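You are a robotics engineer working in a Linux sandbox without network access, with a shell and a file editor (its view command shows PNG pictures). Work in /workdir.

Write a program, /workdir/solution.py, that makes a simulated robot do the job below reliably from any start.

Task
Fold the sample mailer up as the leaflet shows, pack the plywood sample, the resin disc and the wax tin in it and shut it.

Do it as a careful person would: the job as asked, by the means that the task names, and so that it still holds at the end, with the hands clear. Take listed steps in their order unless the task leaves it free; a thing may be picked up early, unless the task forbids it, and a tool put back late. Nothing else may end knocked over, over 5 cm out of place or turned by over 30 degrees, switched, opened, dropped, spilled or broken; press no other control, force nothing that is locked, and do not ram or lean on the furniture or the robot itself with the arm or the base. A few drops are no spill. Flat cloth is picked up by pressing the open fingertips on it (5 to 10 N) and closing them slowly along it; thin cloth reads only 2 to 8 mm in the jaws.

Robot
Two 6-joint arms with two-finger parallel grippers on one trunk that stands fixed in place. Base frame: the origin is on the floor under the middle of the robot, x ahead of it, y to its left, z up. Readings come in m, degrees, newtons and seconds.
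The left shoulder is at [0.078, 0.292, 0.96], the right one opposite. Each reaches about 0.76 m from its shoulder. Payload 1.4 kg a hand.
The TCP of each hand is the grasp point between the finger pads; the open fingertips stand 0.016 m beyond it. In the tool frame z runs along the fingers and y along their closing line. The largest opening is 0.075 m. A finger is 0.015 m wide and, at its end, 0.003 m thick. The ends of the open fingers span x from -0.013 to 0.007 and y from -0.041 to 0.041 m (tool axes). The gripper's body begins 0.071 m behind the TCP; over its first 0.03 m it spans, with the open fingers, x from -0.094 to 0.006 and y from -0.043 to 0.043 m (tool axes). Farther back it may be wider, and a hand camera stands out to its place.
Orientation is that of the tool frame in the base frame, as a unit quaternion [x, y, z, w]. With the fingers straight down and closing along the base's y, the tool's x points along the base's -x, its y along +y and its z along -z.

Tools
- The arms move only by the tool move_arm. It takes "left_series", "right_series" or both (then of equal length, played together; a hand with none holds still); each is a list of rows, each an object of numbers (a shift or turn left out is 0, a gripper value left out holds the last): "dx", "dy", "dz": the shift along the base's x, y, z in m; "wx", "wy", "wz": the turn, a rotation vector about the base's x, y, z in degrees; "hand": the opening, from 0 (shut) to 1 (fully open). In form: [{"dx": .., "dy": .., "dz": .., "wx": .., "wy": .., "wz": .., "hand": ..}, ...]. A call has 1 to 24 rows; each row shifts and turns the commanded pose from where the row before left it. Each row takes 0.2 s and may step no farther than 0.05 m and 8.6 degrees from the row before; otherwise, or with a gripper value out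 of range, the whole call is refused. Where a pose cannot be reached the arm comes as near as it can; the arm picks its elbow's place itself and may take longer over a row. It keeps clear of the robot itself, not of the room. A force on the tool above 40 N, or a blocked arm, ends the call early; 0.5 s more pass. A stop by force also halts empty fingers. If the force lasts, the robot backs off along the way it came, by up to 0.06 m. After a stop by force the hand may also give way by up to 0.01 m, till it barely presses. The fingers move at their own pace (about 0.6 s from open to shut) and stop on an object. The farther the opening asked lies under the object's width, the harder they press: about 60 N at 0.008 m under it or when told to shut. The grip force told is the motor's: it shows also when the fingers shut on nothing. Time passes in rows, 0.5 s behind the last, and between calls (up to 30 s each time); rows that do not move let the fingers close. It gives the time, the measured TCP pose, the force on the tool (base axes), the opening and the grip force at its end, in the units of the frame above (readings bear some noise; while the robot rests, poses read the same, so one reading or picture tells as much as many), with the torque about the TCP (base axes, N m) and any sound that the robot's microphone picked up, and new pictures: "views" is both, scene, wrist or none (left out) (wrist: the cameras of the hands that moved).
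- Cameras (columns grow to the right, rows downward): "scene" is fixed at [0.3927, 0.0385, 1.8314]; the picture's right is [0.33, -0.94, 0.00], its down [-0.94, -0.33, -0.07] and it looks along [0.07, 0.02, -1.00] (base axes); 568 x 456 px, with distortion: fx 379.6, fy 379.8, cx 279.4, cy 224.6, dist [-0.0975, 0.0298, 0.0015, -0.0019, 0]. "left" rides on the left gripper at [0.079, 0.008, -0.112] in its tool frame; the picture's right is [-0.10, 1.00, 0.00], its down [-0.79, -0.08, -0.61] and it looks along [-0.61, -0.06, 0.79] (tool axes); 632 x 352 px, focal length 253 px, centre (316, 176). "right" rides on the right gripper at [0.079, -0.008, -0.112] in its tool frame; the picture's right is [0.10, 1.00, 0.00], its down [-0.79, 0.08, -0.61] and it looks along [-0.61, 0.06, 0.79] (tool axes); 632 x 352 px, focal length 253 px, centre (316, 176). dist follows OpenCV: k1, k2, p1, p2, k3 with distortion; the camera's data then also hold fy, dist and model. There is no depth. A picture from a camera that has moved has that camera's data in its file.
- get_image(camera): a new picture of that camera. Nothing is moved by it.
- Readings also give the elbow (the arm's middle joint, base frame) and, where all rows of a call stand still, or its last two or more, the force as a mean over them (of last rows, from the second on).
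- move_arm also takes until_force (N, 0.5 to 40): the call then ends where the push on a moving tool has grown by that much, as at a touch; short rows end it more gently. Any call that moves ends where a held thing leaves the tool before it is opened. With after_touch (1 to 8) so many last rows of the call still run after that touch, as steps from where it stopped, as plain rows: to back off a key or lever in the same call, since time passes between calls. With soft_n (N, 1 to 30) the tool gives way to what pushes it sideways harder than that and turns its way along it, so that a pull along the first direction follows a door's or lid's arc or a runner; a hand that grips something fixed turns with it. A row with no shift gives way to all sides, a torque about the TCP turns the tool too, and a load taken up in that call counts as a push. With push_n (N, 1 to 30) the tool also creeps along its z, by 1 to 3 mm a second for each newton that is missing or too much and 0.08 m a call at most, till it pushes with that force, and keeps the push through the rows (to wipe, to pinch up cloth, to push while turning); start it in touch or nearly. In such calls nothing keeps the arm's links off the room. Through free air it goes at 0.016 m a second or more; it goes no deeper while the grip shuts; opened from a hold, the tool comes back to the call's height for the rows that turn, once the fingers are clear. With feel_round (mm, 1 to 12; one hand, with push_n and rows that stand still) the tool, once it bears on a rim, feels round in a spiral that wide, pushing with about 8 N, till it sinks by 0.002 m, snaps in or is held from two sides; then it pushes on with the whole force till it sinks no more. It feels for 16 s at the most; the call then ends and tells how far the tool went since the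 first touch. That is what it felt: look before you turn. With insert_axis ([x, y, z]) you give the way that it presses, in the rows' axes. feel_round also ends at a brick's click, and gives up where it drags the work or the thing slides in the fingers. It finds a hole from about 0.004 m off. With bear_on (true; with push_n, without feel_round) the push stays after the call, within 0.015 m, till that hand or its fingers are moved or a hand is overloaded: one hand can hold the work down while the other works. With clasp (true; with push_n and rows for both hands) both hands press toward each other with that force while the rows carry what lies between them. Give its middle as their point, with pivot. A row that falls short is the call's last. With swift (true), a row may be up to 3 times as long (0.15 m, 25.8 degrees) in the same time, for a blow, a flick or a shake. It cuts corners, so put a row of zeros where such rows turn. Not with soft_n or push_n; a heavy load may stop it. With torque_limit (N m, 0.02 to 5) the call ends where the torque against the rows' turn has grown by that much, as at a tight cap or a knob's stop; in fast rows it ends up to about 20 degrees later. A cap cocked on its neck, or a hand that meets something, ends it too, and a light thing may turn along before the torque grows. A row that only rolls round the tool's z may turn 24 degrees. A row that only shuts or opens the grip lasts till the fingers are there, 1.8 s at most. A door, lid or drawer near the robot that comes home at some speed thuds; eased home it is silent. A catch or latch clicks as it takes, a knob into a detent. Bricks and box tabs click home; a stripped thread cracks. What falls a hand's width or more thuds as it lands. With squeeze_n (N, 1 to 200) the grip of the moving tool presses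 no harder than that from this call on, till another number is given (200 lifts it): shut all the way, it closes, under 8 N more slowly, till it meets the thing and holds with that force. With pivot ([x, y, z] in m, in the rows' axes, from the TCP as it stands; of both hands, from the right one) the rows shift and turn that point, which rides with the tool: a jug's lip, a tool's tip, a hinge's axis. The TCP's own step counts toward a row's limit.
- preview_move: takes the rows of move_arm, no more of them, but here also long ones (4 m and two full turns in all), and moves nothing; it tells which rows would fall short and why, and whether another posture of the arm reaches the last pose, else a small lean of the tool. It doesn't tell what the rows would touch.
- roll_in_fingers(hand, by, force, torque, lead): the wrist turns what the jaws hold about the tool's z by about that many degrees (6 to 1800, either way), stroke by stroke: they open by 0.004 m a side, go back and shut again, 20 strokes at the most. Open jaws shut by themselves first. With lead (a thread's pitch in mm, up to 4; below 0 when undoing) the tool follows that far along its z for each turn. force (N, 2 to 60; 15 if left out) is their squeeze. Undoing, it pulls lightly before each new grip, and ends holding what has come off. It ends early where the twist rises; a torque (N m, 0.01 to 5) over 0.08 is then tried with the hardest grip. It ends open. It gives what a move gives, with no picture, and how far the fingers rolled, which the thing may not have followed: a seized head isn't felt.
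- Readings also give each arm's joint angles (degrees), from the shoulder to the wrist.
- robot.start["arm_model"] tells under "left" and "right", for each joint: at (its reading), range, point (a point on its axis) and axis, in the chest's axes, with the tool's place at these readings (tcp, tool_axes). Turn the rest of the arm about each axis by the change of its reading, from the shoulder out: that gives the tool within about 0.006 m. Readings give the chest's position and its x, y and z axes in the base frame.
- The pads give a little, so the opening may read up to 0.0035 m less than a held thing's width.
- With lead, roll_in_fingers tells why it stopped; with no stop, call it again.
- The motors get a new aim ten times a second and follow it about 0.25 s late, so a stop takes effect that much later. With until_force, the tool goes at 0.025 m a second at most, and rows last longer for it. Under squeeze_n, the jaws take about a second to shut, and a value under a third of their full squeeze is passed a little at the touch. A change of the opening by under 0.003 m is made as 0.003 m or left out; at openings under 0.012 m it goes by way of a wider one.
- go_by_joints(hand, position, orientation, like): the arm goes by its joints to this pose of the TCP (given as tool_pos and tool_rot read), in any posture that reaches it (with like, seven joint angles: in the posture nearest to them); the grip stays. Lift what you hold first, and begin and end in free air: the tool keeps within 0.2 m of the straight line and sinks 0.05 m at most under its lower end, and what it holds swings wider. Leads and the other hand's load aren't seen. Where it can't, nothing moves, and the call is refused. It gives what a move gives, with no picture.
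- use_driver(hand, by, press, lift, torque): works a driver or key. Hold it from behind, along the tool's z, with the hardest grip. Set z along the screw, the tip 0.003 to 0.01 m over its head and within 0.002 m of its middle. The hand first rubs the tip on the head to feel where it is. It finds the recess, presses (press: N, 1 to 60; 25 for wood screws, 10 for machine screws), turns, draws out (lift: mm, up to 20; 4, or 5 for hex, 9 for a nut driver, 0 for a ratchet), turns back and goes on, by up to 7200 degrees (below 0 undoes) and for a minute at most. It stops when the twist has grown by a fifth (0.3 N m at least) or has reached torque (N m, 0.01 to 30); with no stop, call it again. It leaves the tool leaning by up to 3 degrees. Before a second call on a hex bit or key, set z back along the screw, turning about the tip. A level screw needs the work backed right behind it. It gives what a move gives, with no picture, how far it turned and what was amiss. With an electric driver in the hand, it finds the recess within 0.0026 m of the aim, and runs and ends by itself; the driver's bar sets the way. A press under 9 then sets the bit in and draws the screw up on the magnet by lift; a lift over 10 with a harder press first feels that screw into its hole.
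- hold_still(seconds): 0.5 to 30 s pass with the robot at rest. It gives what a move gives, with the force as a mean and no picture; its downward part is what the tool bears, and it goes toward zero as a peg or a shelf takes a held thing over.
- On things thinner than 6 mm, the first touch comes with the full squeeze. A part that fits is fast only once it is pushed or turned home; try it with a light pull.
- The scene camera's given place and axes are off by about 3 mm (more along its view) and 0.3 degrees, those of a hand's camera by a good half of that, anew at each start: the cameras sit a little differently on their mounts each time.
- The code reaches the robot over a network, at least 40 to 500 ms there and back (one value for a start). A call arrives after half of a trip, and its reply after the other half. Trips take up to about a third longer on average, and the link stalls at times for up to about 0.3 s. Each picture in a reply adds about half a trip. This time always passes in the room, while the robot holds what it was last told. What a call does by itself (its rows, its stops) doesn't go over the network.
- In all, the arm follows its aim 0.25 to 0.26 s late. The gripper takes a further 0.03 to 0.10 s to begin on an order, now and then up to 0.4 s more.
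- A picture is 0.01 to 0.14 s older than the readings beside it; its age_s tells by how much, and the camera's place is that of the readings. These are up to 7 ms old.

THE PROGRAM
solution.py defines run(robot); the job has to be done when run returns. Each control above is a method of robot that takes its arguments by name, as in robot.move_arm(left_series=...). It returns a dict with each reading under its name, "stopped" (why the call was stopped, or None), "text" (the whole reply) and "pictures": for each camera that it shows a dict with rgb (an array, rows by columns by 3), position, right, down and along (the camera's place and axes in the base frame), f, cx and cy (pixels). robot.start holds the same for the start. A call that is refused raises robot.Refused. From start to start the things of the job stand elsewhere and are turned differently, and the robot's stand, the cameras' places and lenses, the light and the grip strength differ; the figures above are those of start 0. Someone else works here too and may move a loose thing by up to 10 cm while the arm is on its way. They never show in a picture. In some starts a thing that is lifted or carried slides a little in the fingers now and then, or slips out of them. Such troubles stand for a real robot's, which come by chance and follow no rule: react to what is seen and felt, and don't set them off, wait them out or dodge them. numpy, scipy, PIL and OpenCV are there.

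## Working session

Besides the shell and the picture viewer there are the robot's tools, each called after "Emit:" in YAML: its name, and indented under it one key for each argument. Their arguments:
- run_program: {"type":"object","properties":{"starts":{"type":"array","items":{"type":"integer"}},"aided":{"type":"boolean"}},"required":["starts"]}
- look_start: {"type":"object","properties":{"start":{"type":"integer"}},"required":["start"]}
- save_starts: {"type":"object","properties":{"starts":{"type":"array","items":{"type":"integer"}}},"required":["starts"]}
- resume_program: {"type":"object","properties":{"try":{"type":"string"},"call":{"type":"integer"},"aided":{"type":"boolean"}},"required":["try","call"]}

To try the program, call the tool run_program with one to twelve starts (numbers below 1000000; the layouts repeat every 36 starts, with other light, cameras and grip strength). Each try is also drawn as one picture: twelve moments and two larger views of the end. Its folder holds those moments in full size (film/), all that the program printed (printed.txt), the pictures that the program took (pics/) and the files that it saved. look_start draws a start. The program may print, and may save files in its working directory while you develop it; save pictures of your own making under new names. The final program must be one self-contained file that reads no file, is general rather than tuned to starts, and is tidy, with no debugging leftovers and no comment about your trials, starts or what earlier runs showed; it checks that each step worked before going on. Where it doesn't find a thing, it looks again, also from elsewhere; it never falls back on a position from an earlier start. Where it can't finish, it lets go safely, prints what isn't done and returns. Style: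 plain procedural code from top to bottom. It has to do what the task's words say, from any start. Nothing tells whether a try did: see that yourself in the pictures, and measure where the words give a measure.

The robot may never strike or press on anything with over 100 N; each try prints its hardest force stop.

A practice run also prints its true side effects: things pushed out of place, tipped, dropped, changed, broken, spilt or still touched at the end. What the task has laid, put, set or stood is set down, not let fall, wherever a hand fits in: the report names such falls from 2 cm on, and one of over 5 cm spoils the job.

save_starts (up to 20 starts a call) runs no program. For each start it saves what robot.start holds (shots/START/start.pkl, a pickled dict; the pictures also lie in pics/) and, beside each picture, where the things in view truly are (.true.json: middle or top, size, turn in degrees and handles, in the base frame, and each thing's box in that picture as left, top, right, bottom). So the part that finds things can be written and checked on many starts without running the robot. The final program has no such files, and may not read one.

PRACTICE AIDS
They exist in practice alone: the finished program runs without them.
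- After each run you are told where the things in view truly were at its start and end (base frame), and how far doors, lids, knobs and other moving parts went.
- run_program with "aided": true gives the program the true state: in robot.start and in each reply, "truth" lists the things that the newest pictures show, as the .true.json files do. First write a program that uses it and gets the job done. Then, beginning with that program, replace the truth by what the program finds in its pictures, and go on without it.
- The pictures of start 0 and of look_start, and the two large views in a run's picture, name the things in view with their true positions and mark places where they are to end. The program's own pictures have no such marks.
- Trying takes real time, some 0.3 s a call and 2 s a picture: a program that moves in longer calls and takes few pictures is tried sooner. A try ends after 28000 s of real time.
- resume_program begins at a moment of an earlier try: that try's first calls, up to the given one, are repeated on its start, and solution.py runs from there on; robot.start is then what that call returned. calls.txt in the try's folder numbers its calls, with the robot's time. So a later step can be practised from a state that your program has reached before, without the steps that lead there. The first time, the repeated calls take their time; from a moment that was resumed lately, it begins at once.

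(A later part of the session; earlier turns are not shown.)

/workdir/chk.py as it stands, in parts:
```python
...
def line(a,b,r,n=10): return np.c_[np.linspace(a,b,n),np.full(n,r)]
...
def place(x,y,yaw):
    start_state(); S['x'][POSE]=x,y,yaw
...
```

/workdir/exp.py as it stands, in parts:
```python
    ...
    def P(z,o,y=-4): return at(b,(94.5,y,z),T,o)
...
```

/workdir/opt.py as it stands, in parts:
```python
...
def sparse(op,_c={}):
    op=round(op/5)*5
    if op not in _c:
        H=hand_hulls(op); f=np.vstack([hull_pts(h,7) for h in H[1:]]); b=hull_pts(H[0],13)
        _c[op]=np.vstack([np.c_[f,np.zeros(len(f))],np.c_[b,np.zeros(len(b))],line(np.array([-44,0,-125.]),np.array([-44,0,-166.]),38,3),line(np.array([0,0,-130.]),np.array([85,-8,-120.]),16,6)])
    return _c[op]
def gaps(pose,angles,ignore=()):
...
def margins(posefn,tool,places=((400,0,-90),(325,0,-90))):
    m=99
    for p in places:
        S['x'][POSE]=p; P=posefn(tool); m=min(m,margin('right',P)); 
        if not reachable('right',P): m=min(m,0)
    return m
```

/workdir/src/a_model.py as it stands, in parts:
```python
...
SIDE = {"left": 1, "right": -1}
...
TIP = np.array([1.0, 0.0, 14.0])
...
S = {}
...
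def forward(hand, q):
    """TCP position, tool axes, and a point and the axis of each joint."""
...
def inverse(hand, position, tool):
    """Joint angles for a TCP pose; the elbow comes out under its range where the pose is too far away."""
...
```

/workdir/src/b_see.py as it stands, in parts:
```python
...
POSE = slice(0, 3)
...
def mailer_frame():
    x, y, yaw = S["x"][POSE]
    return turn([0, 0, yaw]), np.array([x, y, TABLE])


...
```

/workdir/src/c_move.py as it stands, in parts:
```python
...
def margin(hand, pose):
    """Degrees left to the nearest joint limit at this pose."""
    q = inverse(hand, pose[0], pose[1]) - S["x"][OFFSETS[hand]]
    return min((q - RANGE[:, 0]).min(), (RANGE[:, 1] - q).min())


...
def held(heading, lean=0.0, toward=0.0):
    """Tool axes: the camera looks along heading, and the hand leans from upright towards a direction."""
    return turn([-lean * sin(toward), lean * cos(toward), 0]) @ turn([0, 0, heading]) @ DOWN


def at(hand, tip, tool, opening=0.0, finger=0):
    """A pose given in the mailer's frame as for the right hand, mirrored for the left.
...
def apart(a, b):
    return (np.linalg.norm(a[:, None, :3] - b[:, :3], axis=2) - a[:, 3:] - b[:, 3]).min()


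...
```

View /workdir/v/a.png

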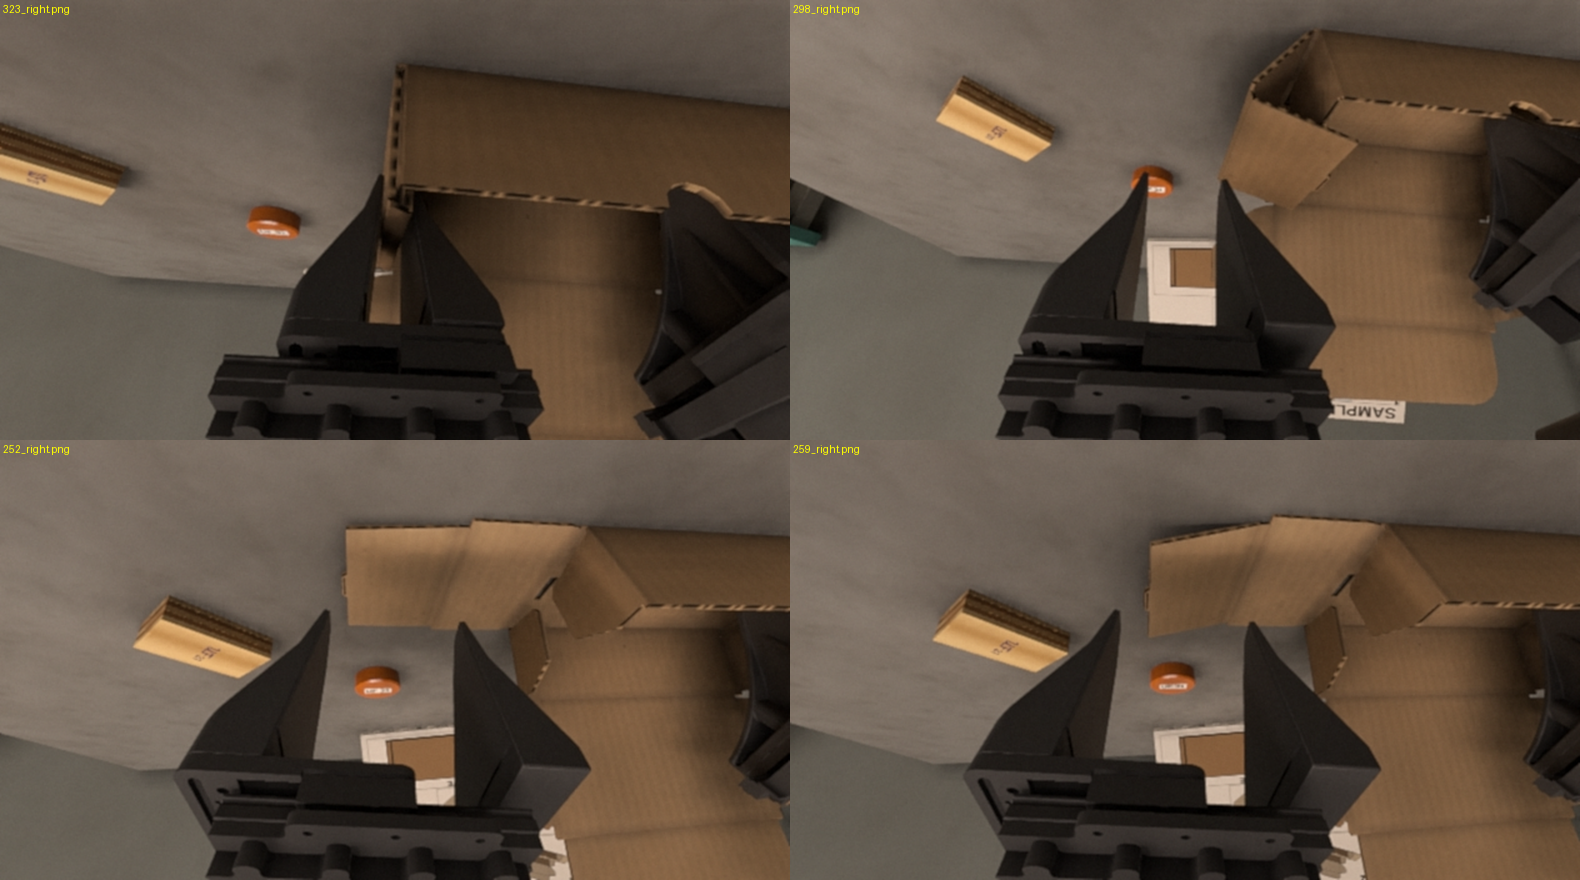

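```bash
cd /workdir
cat > k5.py <<'EOF'
exec(open('/workdir/opt.py').read())
import itertools
base={'front':81,'back':79,'right wing':28,'left wing':28,'right outer':90,'right top':68,'right inner':112,'left outer':90,'left top':90,'left inner':90}
for k in ('front ear','back ear'): base['right '+k]=base['left '+k]=90
IGN=('right outer','right top','right inner','right front ear','right back ear')
def atA(tip,tool): # other (left) hand, given in the right hand's terms without mirroring
    r,o=mailer_frame(); return o+r@(np.array(tip,float)-tool@TIP), r@tool, 0.0
def coarse(hand,pose):
    p,t,op=pose; q=inverse(hand,p,t); _,_,J,AX=forward(hand,q); s=SIDE[hand]; P=sparse(op)
    return [np.c_[p+P[P[:,3]==0,:3]@t.T,P[P[:,3]==0,3]], np.vstack([np.c_[p+P[P[:,3]>0,:3]@t.T,P[P[:,3]>0,3]],line(J[4]+AX[4]*s*35,J[4]+AX[4]*s*64,33,2),line(J[4],J[3],42,3),line(J[2],J[3],42,8)])]
def hg(A,B):
    a,b=np.vstack([A[0][::3],A[1]]),np.vstack([B[0][::3],B[1]])
    return min(cKDTree(A[0][:,:3]).query(B[0][:,:3])[0].min(),apart(A[1],b),apart(a,B[1]))
place(400,0,-90)
Bs=[]
for lean,y,z in itertools.product((29,36,43,50),(-25,-18,-10,-2),(24,32,40)):
    fn=lambda T:at('right',(94.5,y,z),T,10); T=held(90,lean,-90); S['x'][POSE]=400,0,-90
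    g=gaps(fn(T),base,IGN); k=min(g,key=g.get)
    if g[k]>3:
        c=coarse('right',fn(T)); m=margins(fn,T); Bs.append((lean,y,z,round(g[k]),k,round(m),c))
for b in Bs: print(b[:6])
As=[]
S['x'][POSE]=400,0,-90
for h,lean,to,y in itertools.product((-20,0,20,45,70,90,110),(10,20,30,40,50),(100,130,155,180,205,230),(22,30,38)):
    T=held(h,lean,to); P=atA((91,y,65),T)
    if margin('left',P)<10: continue
    g=gaps(P,base,('right top','right inner','right outer','right back ear')); k=min(g,key=g.get)
    if g[k]>4: As.append((h,lean,to,y,round(g[k]),k,coarse('left',P)))
print(len(As))
res=[]
for b in Bs:
    if b[:3] not in [x[:3] for x in Bs if x[1]==min(y[1] for y in Bs if y[0]==x[0] and y[2]==x[2])]: continue
    for a in As: res.append((round(hg(a[-1],b[-1])),b[:3],a[:6]))
res.sort(key=lambda x:-x[0])
for lean in (10,20,30,40,50):
    for r in [x for x in res if x[2][1]==lean][:5]: print(r)
EOF
time python3 k5.py
```

```text
(29, -25, 24, 4, 'front', 0)
(29, -25, 32, 8, 'front', 0)
(29, -25, 40, 12, 'front', 0)
(29, -18, 24, 10, 'front', 38)
(29, -18, 32, 14, 'front', 38)
(29, -18, 40, 18, 'front', 39)
(29, -10, 24, 17, 'front', 39)
(29, -10, 32, 21, 'front', 40)
(29, -10, 40, 25, 'front', 40)
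(29, -2, 24, 18, 'right wing', 40)
(29, -2, 32, 24, 'right wing', 41)
(29, -2, 40, 27, 'right wing', 41)
(36, -25, 32, 3, 'front', 0)
(36, -25, 40, 8, 'front', 0)
(36, -18, 24, 4, 'front', 33)
(36, -18, 32, 9, 'front', 33)
(36, -18, 40, 14, 'front', 0)
(36, -10, 24, 11, 'front', 34)
(36, -10, 32, 15, 'front', 34)
(36, -10, 40, 20, 'front', 35)
(36, -2, 24, 17, 'front', 35)
(36, -2, 32, 22, 'front', 35)
(36, -2, 40, 26, 'front', 36)
(43, -25, 40, 4, 'front', 0)
(43, -18, 32, 4, 'front', 28)
(43, -18, 40, 9, 'front', 29)
(43, -10, 24, 4, 'front', 29)
(43, -10, 32, 9, 'front', 29)
(43, -10, 40, 15, 'front', 30)
(43, -2, 24, 10, 'front', 30)
(43, -2, 32, 15, 'front', 30)
(43, -2, 40, 21, 'front', 31)
(50, -18, 40, 4, 'front', 24)
(50, -10, 32, 3, 'front', 25)
(50, -10, 40, 9, 'front', 25)
(50, -2, 32, 8, 'front', 26)
(50, -2, 40, 15, 'front', 26)
99
(2, (43, -25, 40), (-20, 10, 180, 22, 8, 'lid'))
(1, (43, -25, 40), (-20, 10, 205, 30, 9, 'lid'))
(1, (43, -25, 40), (-20, 10, 205, 38, 6, 'flap'))
(1, (43, -25, 40), (0, 10, 230, 22, 15, 'right wing'))
(1, (43, -18, 32), (-20, 10, 180, 22, 8, 'lid'))
(2, (43, -18, 32), (20, 20, 205, 22, 10, 'right wing'))
(2, (50, -10, 32), (20, 20, 205, 22, 10, 'right wing'))
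(1, (43, -25, 40), (-20, 20, 180, 22, 8, 'flap'))
(1, (43, -25, 40), (20, 20, 205, 22, 10, 'right wing'))
(1, (43, -25, 40), (20, 20, 230, 30, 7, 'right wing'))
(1, (43, -25, 40), (-20, 30, 180, 22, 7, 'lid'))
(1, (43, -25, 40), (0, 30, 180, 22, 4, 'lid'))
(1, (43, -25, 40), (20, 30, 205, 30, 8, 'flap'))
(1, (43, -18, 32), (0, 30, 180, 22, 4, 'lid'))
(1, (43, -18, 32), (20, 30, 205, 30, 8, 'flap'))
(1, (43, -25, 40), (20, 40, 205, 38, 5, 'flap'))
(1, (43, -18, 32), (20, 40, 205, 38, 5, 'flap'))
(1, (50, -18, 40), (20, 40, 205, 30, 13, 'flap'))
(1, (50, -18, 40), (20, 40, 205, 38, 5, 'flap'))
(1, (50, -10, 32), (-20, 40, 180, 22, 5, 'lid'))
(1, (50, -18, 40), (20, 50, 205, 38, 12, 'right wing'))
(1, (50, -10, 32), (20, 50, 205, 30, 17, 'front'))
(1, (50, -10, 32), (20, 50, 205, 38, 12, 'right wing'))
(0, (43, -25, 40), (20, 50, 205, 38, 12, 'right wing'))
(0, (43, -18, 32), (20, 50, 205, 38, 12, 'right wing'))
real	0m10.403s
user	0m9.385s
sys	0m0.919s
```

```bash
cd /workdir && ls && wc -l src/*.py
```

```text
__pycache__
build.sh
chk.py
d1.py
d2.py
d3.py
d4.py
d5.py
d6.py
d7.py
d8.py
dev.py
exp.py
fit0.py
fit1.py
geo.py
k1.py
k2.py
k3.py
k4.py
k5.py
lib0.py
mock.py
mont.py
opt.py
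pics
runs
shots
slide_draft.py
solution.py
src
start0
t1.py
top.py
util.py
v
  160 src/a_model.py
  291 src/b_see.py
  185 src/c_move.py
  153 src/f_fold.py
   62 src/z_debug.py
  851 total
```

```bash
cd /workdir && cat src/a_model.py src/b_see.py
```

```text
import cv2
import numpy as np
from scipy.spatial.transform import Rotation

# Lengths are in mm and angles in degrees. The mailer's own frame has its origin on the table under the middle of
# the bottom panel, x along the box (left end negative), y towards the lid and z up.
TABLE = 740.0
CARD = 2.6
HANDS = ("left", "right")
SIDE = {"left": 1, "right": -1}
OTHER = {"left": "right", "right": "left"}
DOWN = np.diag([-1.0, 1.0, -1.0])
TIP = np.array([1.0, 0.0, 14.0])
FINGER_END = np.array([[x, y, z] for z, xs, ys in ((14, (-5, 7), (0, 2.3)), (-12, (-25.6, 7.7), (0, 6.4)))
                       for x in xs for y in ys])
RANGE = np.array([[-148, 173], [-88, 118], [16, 175], [-88, 88], [2, 178], [-118, 118]], float)
S = {}


class Trouble(Exception):
    pass


def turn(vector):
    """Rotation matrix of a rotation vector."""
    angle = np.radians(np.sqrt(np.dot(vector, vector)))
    if angle < 1e-9:
        return np.eye(3)
    x, y, z = np.radians(vector) / angle
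    k = np.array([[0, -z, y], [z, 0, -x], [-y, x, 0]])
    return np.eye(3) + np.sin(angle) * k + (1 - np.cos(angle)) * k @ k


def turn_between(a, b):
    return np.degrees(Rotation.from_matrix(b @ a.T).as_rotvec())


def wrap(angle):
    return (angle + 180) % 360 - 180


def sin(angle):
    return np.sin(np.radians(angle))


def cos(angle):
    return np.cos(np.radians(angle))


# ---------------------------------------------------------------- the arms

def forward(hand, q):
    """TCP position, tool axes, and a point and the axis of each joint."""
    s = SIDE[hand]
    points = np.array([[60, 0, 919], [80, 0, 960], [80, 0, 1224], [325, 0, 1284], [325, 0, 1210], [325, 0, 1175],
                       [281, 0, 1043.7]]) + [0, 300 * s, 0]
    axes = np.array([[0, 0, -s], [0, 1, 0], [0, 1, 0], [0, 1, 0], [s, 0, 0], [0, 0, s]], float)
    tool = DOWN
    for j, angle in enumerate(q - np.array([0, 0, 90, 90, 90, 0])):
        r = turn(axes[j] * angle)
        points[j + 1:] = points[j] + (points[j + 1:] - points[j]) @ r.T
        axes[j + 1:] = axes[j + 1:] @ r.T
        tool = r @ tool
    return points[6], tool, points[:6], axes


def inverse(hand, position, tool):
    """Joint angles for a TCP pose; the elbow comes out under its range where the pose is too far away."""
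    s = SIDE[hand]
    wrist = position - tool @ [44, 0, 166.3] - [60, 300 * s, 960]
    bearing = np.degrees(np.arctan2(wrist[1], wrist[0]))
    pitch, lean, roll = Rotation.from_matrix(turn([0, 0, -bearing]) @ tool @ DOWN).as_euler("YXZ", degrees=True)
    out, up = np.hypot(wrist[0], wrist[1]) + 74 * sin(pitch) - 20, wrist[2] + 74 * cos(pitch)
    bend = np.degrees(np.arccos(np.clip((out ** 2 + up ** 2 - 264 ** 2 - 252.24 ** 2) / (2 * 264 * 252.24), -1, 1)))
    shoulder = np.degrees(np.arctan2(out, up) - np.arctan2(252.24 * sin(bend), 264 + 252.24 * cos(bend)))
    elbow = bend + 13.76
    return np.array([-s * bearing, shoulder, elbow, 180 + pitch - shoulder - elbow, 90 + s * lean, s * roll])


def hand_hulls(opening):
    """Convex pieces of the gripper, in the tool frame."""
    sections = [(14, -5, 2.3), (-12, -25.6, 6.4), (-60, -60, 24), (-71, -80, 24)]
    pieces = [np.array([[x, y, z] for x in (-94, 6) for y in (-45, 45) for z in (-71, -101)], float)]
    for s in (1, -1):
        for pair in (sections[:2], sections[1:]):
            pieces.append(np.array([[x, s * (opening / 2 + y), z] for z, back, thick in pair
                                    for x in (back, 6) for y in (0, thick)], float))
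    return pieces


# ---------------------------------------------------------------- the mailer

def die_cut():
    """Each panel's parent, a point and the axis of its crease, and its outline when flat."""
    notch = [(-11 * cos(a), -104 + 11 * sin(a)) for a in range(0, 181, 30)]
    panels = {
        "bottom": (None, None, None, [(-98.2, -46.5), (98.2, -46.5), (98.2, 46.5), (-98.2, 46.5)]),
        "front": ("bottom", (0, -46.5), (-1, 0), [(-94.8, -104), *notch, (94.8, -104), (94.8, -46.5), (-94.8, -46.5)]),
        "back": ("bottom", (0, 46.5), (1, 0), [(-94.8, 46.5), (94.8, 46.5), (94.8, 104.5), (-94.8, 104.5)]),
        "lid": ("back", (0, 104.5), (1, 0), [(-87, 104.5), (87, 104.5), (87, 194.3), (-87, 194.3)]),
        "flap": ("lid", (0, 194.3), (1, 0), [(-81, 194.3), (81, 194.3), (81, 226), (78, 236), (71, 243), (61, 246),
                                             (-61, 246), (-71, 243), (-78, 236), (-81, 226)])}
    ear = [(94.8, 50), (135.5, 50), (135.5, 87), (112, 102), (94.8, 102)]
    wing = [(87, 107), (100, 112), (113, 121), (126, 135), (135.5, 150), (135.5, 171), (87, 187)]
    for hand in HANDS:
        s = -SIDE[hand]
        for name, parent, crease, outline in [
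                ("front ear", "front", 94.8, [(x, -y) for x, y in ear[::-1]]),
                ("back ear", "back", 94.8, ear),
                ("wing", "lid", 87, wing),
                ("outer", "bottom", 98.2, [(98.2, -47.5), (156.2, -47.5), (156.2, 47.5), (98.2, 47.5)]),
                ("top", hand + " outer", 156.2, [(156.2, -44), (163.1, -44), (163.1, 44), (156.2, 44)]),
                ("inner", hand + " top", 163.1, [(163.1, -43.5), (219, -41), (219, 41), (163.1, 43.5)])]:
            panels[hand + " " + name] = (parent, (s * crease, 0), (0, -s), [(s * x, y) for x, y in outline[::s]])
    return {name: (parent, point and np.array([*point, CARD / 2]), axis and np.array([*axis, 0.0]),
                   np.array([[x, y, CARD / 2] for x, y in outline]))
            for name, (parent, point, axis, outline) in panels.items()}


PANELS = die_cut()
CREASES = list(PANELS)[1:]


def panel_frames(angles):
    """For each panel the turn and shift that take it from flat to folded, in the mailer's frame."""
    frames = {"bottom": (np.eye(3), np.zeros(3))}
    for name in CREASES:
        parent, point, axis, _ = PANELS[name]
        r, (above, shift) = turn(axis * angles.get(name, 0.0)), frames[parent]
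        frames[name] = (above @ r, above @ (point - r @ point) + shift)
    return frames


def edge_samples():
    """Points along all panels' edges, the outward direction at each, and the panel's number."""
    points, normals, owners = [], [], []
    for k, (_, _, _, outline) in enumerate(PANELS.values()):
        for a, b in zip(outline, np.roll(outline, -1, 0)):
            length = np.linalg.norm(b - a)
            count = max(1, int(length / 4))
            for i in range(count):
                points.append(a + (b - a) * (i + 0.5) / count)
                normals.append(np.array([b[1] - a[1], a[0] - b[0], 0]) / length)
                owners.append(k)
    return np.array(points), np.array(normals), np.array(owners)


def carried_by(crease):
    """Which panels move when this crease is bent."""
    names = {crease}
    for name in CREASES:
        if PANELS[name][0] in names:
            names.add(name)
    return np.array([name in names for name in PANELS])


EDGE, EDGE_NORMAL, EDGE_PANEL = edge_samples()
CARRIED = np.array([carried_by(name)[EDGE_PANEL] for name in CREASES])


# ---------------------------------------------------------------- seeing
# One state vector, with its covariance, holds the mailer's pose and creases, the offsets of each arm's joints, the
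# errors of the cameras' mounts, and the play that is new in each picture. Every picture refines it.

POSE = slice(0, 3)
FOLDS = slice(3, 19)
OFFSETS = {"left": slice(19, 25), "right": slice(25, 31)}
MOUNT = {"left": slice(31, 37), "right": slice(37, 43), "scene": slice(43, 49)}
PLAY = slice(49, 55)


def start_state():
    spread = np.zeros(55)
    spread[POSE], spread[FOLDS], spread[PLAY] = (10, 10, 3), 0.3, (0.3, 0.3, 0.3, 0.6, 0.6, 0.6)
    spread[MOUNT["scene"]] = 0.3, 0.3, 0.3, 3, 3, 4
    for hand in HANDS:
        spread[OFFSETS[hand]] = 0.5, 0.5, 0.7, 2, 2, 2.5
        spread[MOUNT[hand]] = 0.2, 0.2, 0.2, 1.6, 1.6, 1.6
    S.update(x=np.zeros(55), cov=np.diag(spread ** 2), grey={})


def folds():
    return dict(zip(CREASES, S["x"][FOLDS]))


def reset(index, value, spread):
    S["x"][index] = value
    S["cov"][index, :] = S["cov"][:, index] = 0
    S["cov"][index, index] = spread ** 2


def expect(angles, spread):
    """Says where creases should stand now, and how sure that is."""
    for name, angle in angles.items():
        reset(FOLDS.start + CREASES.index(name), angle, spread)


def may_have_slid(distance, angle):
    S["cov"][POSE, POSE] += np.diag([distance, distance, angle]) ** 2


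def mailer_frame():
    x, y, yaw = S["x"][POSE]
    return turn([0, 0, yaw]), np.array([x, y, TABLE])


def joints(hand):
    return np.delete(np.array(S["reply"][hand + "_joint angles"], float), 2)


def read_pose(hand):
    reply = S["reply"]
    return np.array(reply[hand + "_tool_pos"]) * 1000, Rotation.from_quat(reply[hand + "_tool_rot"]).as_matrix()


def true_arm(hand):
    """The arm as it truly stands: its reading, put right by the joints' offsets."""
    position, tool = read_pose(hand)
    plain, plain_tool, _, _ = forward(hand, joints(hand))
    true, true_tool, points, axes = forward(hand, joints(hand) + S["x"][OFFSETS[hand]])
    return position + true - plain, true_tool @ plain_tool.T @ tool, points, axes


def camera(name, picture):
    """Where the camera truly is, and the twists (state index, axis, point) by which the state moves it."""
    axes = np.array([picture["right"], picture["down"], picture["along"]], float).T
    place, mount, twists = np.array(picture["position"]) * 1000, S["x"][MOUNT[name]], []
    if name in HANDS:
        position, tool = read_pose(name)
        true, true_tool, points, joint_axes = true_arm(name)
        play = S["x"][PLAY]
        r = turn(play[:3]) @ true_tool @ tool.T
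        place, axes = true + play[3:] + r @ (place - position), r @ axes
        twists += [(OFFSETS[name].start + j, joint_axes[j], points[j]) for j in range(6)]
        twists += [(PLAY.start + j, np.eye(3)[j % 3], true if j < 3 else None) for j in range(6)]
    twists += [(MOUNT[name].start + j, axes[:, j % 3], place if j < 3 else None) for j in range(6)]
    return {"place": place + axes @ mount[3:], "axes": axes @ turn(mount[:3]), "twists": twists,
            "f": np.array([picture["f"], picture.get("fy", picture["f"])]),
            "centre": np.array([picture["cx"], picture["cy"]]), "dist": picture.get("dist"),
            "shape": picture["rgb"].shape[:2]}


def project(cam, points):
    local = (points - cam["place"]) @ cam["axes"]
    flat = local[..., :2] / np.maximum(local[..., 2:], 5.0)
    if cam["dist"] is not None:
        k1, k2, p1, p2, k3 = cam["dist"]
        x, y = flat[..., 0], flat[..., 1]
        r2 = np.minimum(x * x + y * y, 1.6)
        gain = 1 + k1 * r2 + k2 * r2 ** 2 + k3 * r2 ** 3
        flat = np.stack([x * gain + 2 * p1 * x * y + p2 * (r2 + 2 * x * x),
                         y * gain + p1 * (r2 + 2 * y * y) + 2 * p2 * x * y], -1)
    return flat * cam["f"] + cam["centre"]


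def sample(image, pixels):
    pixels = np.clip(pixels, -9000, 9000).astype(np.float32)
    return cv2.remap(image, pixels[..., 0], pixels[..., 1], cv2.INTER_LINEAR, borderValue=np.nan)


def paint(mask, cam, points, convex=True):
    """Fills the picture of a polygon, or of a convex body, as far as it lies before the camera."""
    depth = (points - cam["place"]) @ cam["axes"][:, 2] - 10
    kept = []
    for i in range(len(points)):
        if depth[i] >= 0:
            kept.append(points[i])
        for j in range(i) if convex else [(i + 1) % len(points)]:
            if depth[i] * depth[j] < 0:
                kept.append(points[i] + (points[j] - points[i]) * depth[i] / (depth[i] - depth[j]))
    if len(kept) > 2:
        pixels = np.round(np.clip(project(cam, np.array(kept)), -20000, 20000) * 4).astype(np.int32)
        cv2.fillPoly(mask, [cv2.convexHull(pixels) if convex else pixels], 1, shift=2)


def robot_mask(name, cam):
    """The pixels that the robot's own arms may cover."""
    mask = np.zeros(cam["shape"], np.uint8)
    ball = np.array([[x, y, z] for x in (-1, 0, 1) for y in (-1, 0, 1) for z in (-1, 0, 1) if (x + y + z) % 2], float)
    ball /= np.linalg.norm(ball, axis=1)[:, None]
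    for hand in HANDS:
        position, tool, points, axes = true_arm(hand)
        for piece in hand_hulls(S["reply"][hand + "_opening"] * 1000):
            paint(mask, cam, position + (piece + (hand != name) * 3 * np.sign(piece - piece.mean(0))) @ tool.T)
        if hand != name:
            rods = [(points[1], points[2], 55), (points[2], points[3], 55), (points[3], points[4], 70),
                    (points[4], position + tool @ [-44, 0, -110], 50),
                    (points[4], points[4] + 65 * SIDE[hand] * axes[4], 48),
                    (position + tool @ [0, 0, -125], position + tool @ [85, 0, -118], 22)]
            for a, b, radius in rods:
                paint(mask, cam, np.vstack([a + radius * ball, b + radius * ball]))
    if name in HANDS:
        mask[255:, 170:470] = 1
    else:
        paint(mask, cam, np.array([[x, y, z] for x in (-130, 125) for y in (-400, 400) for z in (860, 920)], float))
    return cv2.dilate(mask, np.ones((9, 9) if name in HANDS else (3, 3))) > 0


def tint(rgb):
    """How much redder than blue each pixel is: the same in light and in shade."""
    soft = cv2.GaussianBlur(rgb.astype(np.float32), (0, 0), 0.7)
    return np.log((soft[..., 0] + 2) / (soft[..., 2] + 2)), soft.max(-1)


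def card_map(name, rgb, hidden):
    """1 on card, 0 on the grey table, NaN behind the robot."""
    colour, light = tint(rgb)
    if name not in S["grey"]:
        counts = np.histogram(colour[~hidden & (light > 50)], np.arange(-0.4, 1.4, 0.01))[0].astype(float)
        counts = cv2.GaussianBlur(counts[None], (0, 0), 2.5)[0]
        S["grey"][name] = -0.395 + 0.01 * np.argmax(counts[:-38] * counts[38:])
    card = np.clip((colour - S["grey"][name]) / 0.38, 0, 1).astype(np.float32)
    card[light < 18] = 0
    card[hidden] = np.nan
    return card


def outline(cam):
    """The points of the mailer's outline in this view: places, pixels, outward directions, sample numbers."""
    r, origin = mailer_frame()
    frames = [(r @ a, r @ b + origin) for a, b in panel_frames(folds()).values()]
    mask = np.zeros(cam["shape"], np.uint8)
    for (a, b), (_, _, _, corners) in zip(frames, PANELS.values()):
        for face in (-CARD / 2, CARD / 2):
            paint(mask, cam, (corners + [0, 0, face]) @ a.T + b, convex=False)
    turns, shifts = np.array([a for a, _ in frames])[EDGE_PANEL], np.array([b for _, b in frames])[EDGE_PANEL]
    points = np.einsum("nij,nj->ni", turns, EDGE) + shifts
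    outward, face = np.einsum("nij,nj->ni", turns, EDGE_NORMAL), turns[:, :, 2]
    pixels = project(cam, points)
    along = project(cam, points + np.cross(face, outward)) - pixels
    stride = np.linalg.norm(along, axis=1) + 1e-9
    normals = np.c_[along[:, 1], -along[:, 0]] / stride[:, None]
    normals *= np.sign(((project(cam, points + outward) - pixels) * normals).sum(1))[:, None]
    points = points + face * CARD / 2 * np.sign(((project(cam, points + face) - pixels) * normals).sum(1))[:, None]
    pixels = project(cam, points)
    beyond = sample(mask.astype(np.float32), pixels[:, None] + normals[:, None] * np.array([2.5, 5])[:, None])
    seen = np.flatnonzero((beyond.max(1) < 0.3) & ((points - cam["place"]) @ cam["axes"][:, 2] > 25) & (stride > 0.1))
    return points[seen], pixels[seen], normals[seen], seen


def slopes(cam, points, pixels, normals, seen):
    """How far each outline point moves along its direction, in pixels, for each element of the state."""
    gradient = np.stack([((project(cam, points + 0.1 * e) - pixels) * normals).sum(1) / 0.1 for e in np.eye(3)], 1)
    r, origin = mailer_frame()
    frames = panel_frames(folds())
    table = np.zeros((len(points), len(S["x"])))
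    table[:, :2] = gradient[:, :2]
    table[:, 2] = np.radians(np.cross(points - origin, gradient)[:, 2])
    for k, name in enumerate(CREASES):
        (a, b), (_, point, axis, _) = frames[name], PANELS[name]
        lever = points - origin - r @ (a @ point + b)
        table[:, FOLDS.start + k] = np.radians(np.cross(lever, gradient) @ (r @ a @ axis)) * CARRIED[k, seen]
    for index, axis, point in cam["twists"]:
        table[:, index] = -(gradient @ axis if point is None else np.radians(np.cross(points - point, gradient) @ axis))
    return table


def find_edges(card, pixels, normals, reach):
    """The nearest step from card to no card along each direction, within reach: its distance and strength."""
    steps = np.arange(-reach.max() - 2, reach.max() + 2.1, 0.5)
    profile = sample(card, pixels[:, None] + steps[None, :, None] * normals[:, None])
    drop, steps = np.nan_to_num(profile[:, :-8] - profile[:, 8:]), steps[4:-4]
    best = (drop * (abs(steps) <= reach[:, None]) * (1 - 0.3 * abs(steps) / reach[:, None])).argmax(1)
    strength = drop[np.arange(len(best)), best] * (abs(steps[best]) <= reach)
    weight = np.clip(drop - 0.6 * strength[:, None], 0, 1) * (abs(np.arange(len(steps)) - best[:, None]) < 7)
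    return (weight * steps).sum(1) / (weight.sum(1) + 1e-9), strength


def refine(name, picture, card, prior, reaches):
    """Fits the state to the picture's edges. Returns the information matrix and the matched share and count."""
    inverse_cov = np.linalg.inv(S["cov"])
    information, share, count = inverse_cov, 0.0, 0
    for limit in reaches:
        cam = camera(name, picture)
        points, pixels, normals, seen = outline(cam)
        if len(seen) < 8:
            return inverse_cov, 0.0, 0
        table = slopes(cam, points, pixels, normals, seen)
        reach = np.clip(2.5 * np.sqrt(((table @ S["cov"]) * table).sum(1)) + 2, 3, limit)
        gap, strength = find_edges(card, pixels, normals, reach)
        found, step = strength > 0.35, np.zeros(len(prior))
        for _ in range(4):
            weight = found * 0.3 / (1 + ((gap - table @ step) / np.maximum(0.8, reach / 4)) ** 2)
            information = inverse_cov + table.T @ (table * weight[:, None])
            step = np.linalg.solve(information, table.T @ (weight * gap) + inverse_cov @ (prior - S["x"]))
        S["x"] = S["x"] + step
        visible = np.isfinite(sample(card, pixels[:, None] + normals[:, None] * np.array([-3, 3])[:, None]).sum(1))
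        count = int((found & (abs(gap - table @ step) < 1.8)).sum())
        share = count / max(1, visible.sum())
    return information, share, count


def rough_aim(name, picture, card):
    """A first guess at a wrist's offsets, from a search for the turn that puts card inside the outline."""
    cam = camera(name, picture)
    points, pixels, normals, seen = outline(cam)
    table = slopes(cam, points, pixels, normals, seen)[:, OFFSETS[name]][:, 3:]
    guesses = np.stack(np.meshgrid(*[np.arange(-7, 7.1, 1.0)] * 3), -1).reshape(-1, 3)
    moved = pixels + (guesses @ table.T)[..., None] * normals
    score = np.nansum(sample(card, moved - 6 * normals) - sample(card, moved + 6 * normals), 1)
    S["x"][OFFSETS[name]][3:] += guesses[np.argmax(score - 0.2 * (guesses ** 2).sum(1))]


def sight_fingers(hand, picture):
    """Finds how the camera sits on its mount, from where the open fingers show in its picture."""
    dark = -np.log(cv2.GaussianBlur(picture["rgb"].astype(np.float32).mean(2), (0, 0), 0.6) + 8)
    position, tool, _, _ = true_arm(hand)
    shift = S["x"][MOUNT[hand]][3:]
    for reach in (10.0, 7.0, 4.0, 3.0, 2.0):
        cam, points, normals = camera(hand, picture), [], []
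        for side in (1, -1):
            corners = position + (FINGER_END + [0, S["reply"][hand + "_opening"] * 500, 0]) * [1, side, 1] @ tool.T
            pixels = project(cam, corners)
            ring = cv2.convexHull(pixels.astype(np.float32), returnPoints=False)[:, 0]
            for i, j in zip(ring, np.roll(ring, -1)):
                run, length = pixels[j] - pixels[i], np.linalg.norm(pixels[j] - pixels[i])
                count = max(1, int(length / 3)) if min(i, j) < 4 else 0
                points += [corners[i] + (corners[j] - corners[i]) * (k + 0.5) / count for k in range(count)]
                normals += [np.array([run[1], -run[0]]) / length] * count
        points, normals = np.array(points), np.array(normals)
        pixels = project(cam, points)
        table = np.stack([((project(cam, points - axis) - pixels) * normals).sum(1) for axis in cam["axes"].T], 1)
        gap, strength = find_edges(dark, pixels, normals, np.full(len(points), reach))
        weight = (strength > 0.15) / (1 + (gap / (reach / 2)) ** 2)
        shift += np.linalg.solve(table.T @ (table * weight[:, None]) + 0.2 * np.eye(3),
                                 table.T @ (weight * gap) - 0.2 * shift)
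    for j in range(3):
        reset(MOUNT[hand].start + 3 + j, shift[j], 0.5 if weight.mean() > 0.5 else 1.6)


def use_picture(name, picture):
    """Refines the state from one picture; says which share of the outline in view lay where it should."""
    first = name not in S["grey"]
    for j, spread in enumerate((0.3, 0.3, 0.3, 0.6, 0.6, 0.6)):
        reset(PLAY.start + j, 0.0, spread)
    if first and name in HANDS:
        sight_fingers(name, picture)
    card = card_map(name, picture["rgb"], robot_mask(name, camera(name, picture)))
    prior = S["x"].copy()
    if first and name in HANDS:
        rough_aim(name, picture, card)
    information, share, count = refine(name, picture, card, prior, (24, 18, 13, 9, 6, 4, 3, 3))
    if share < 0.5 or count < 20:
        S["x"] = prior
        if first:
            del S["grey"][name]
        return 0.0
    S["cov"] = np.linalg.inv(information)
    return share
```

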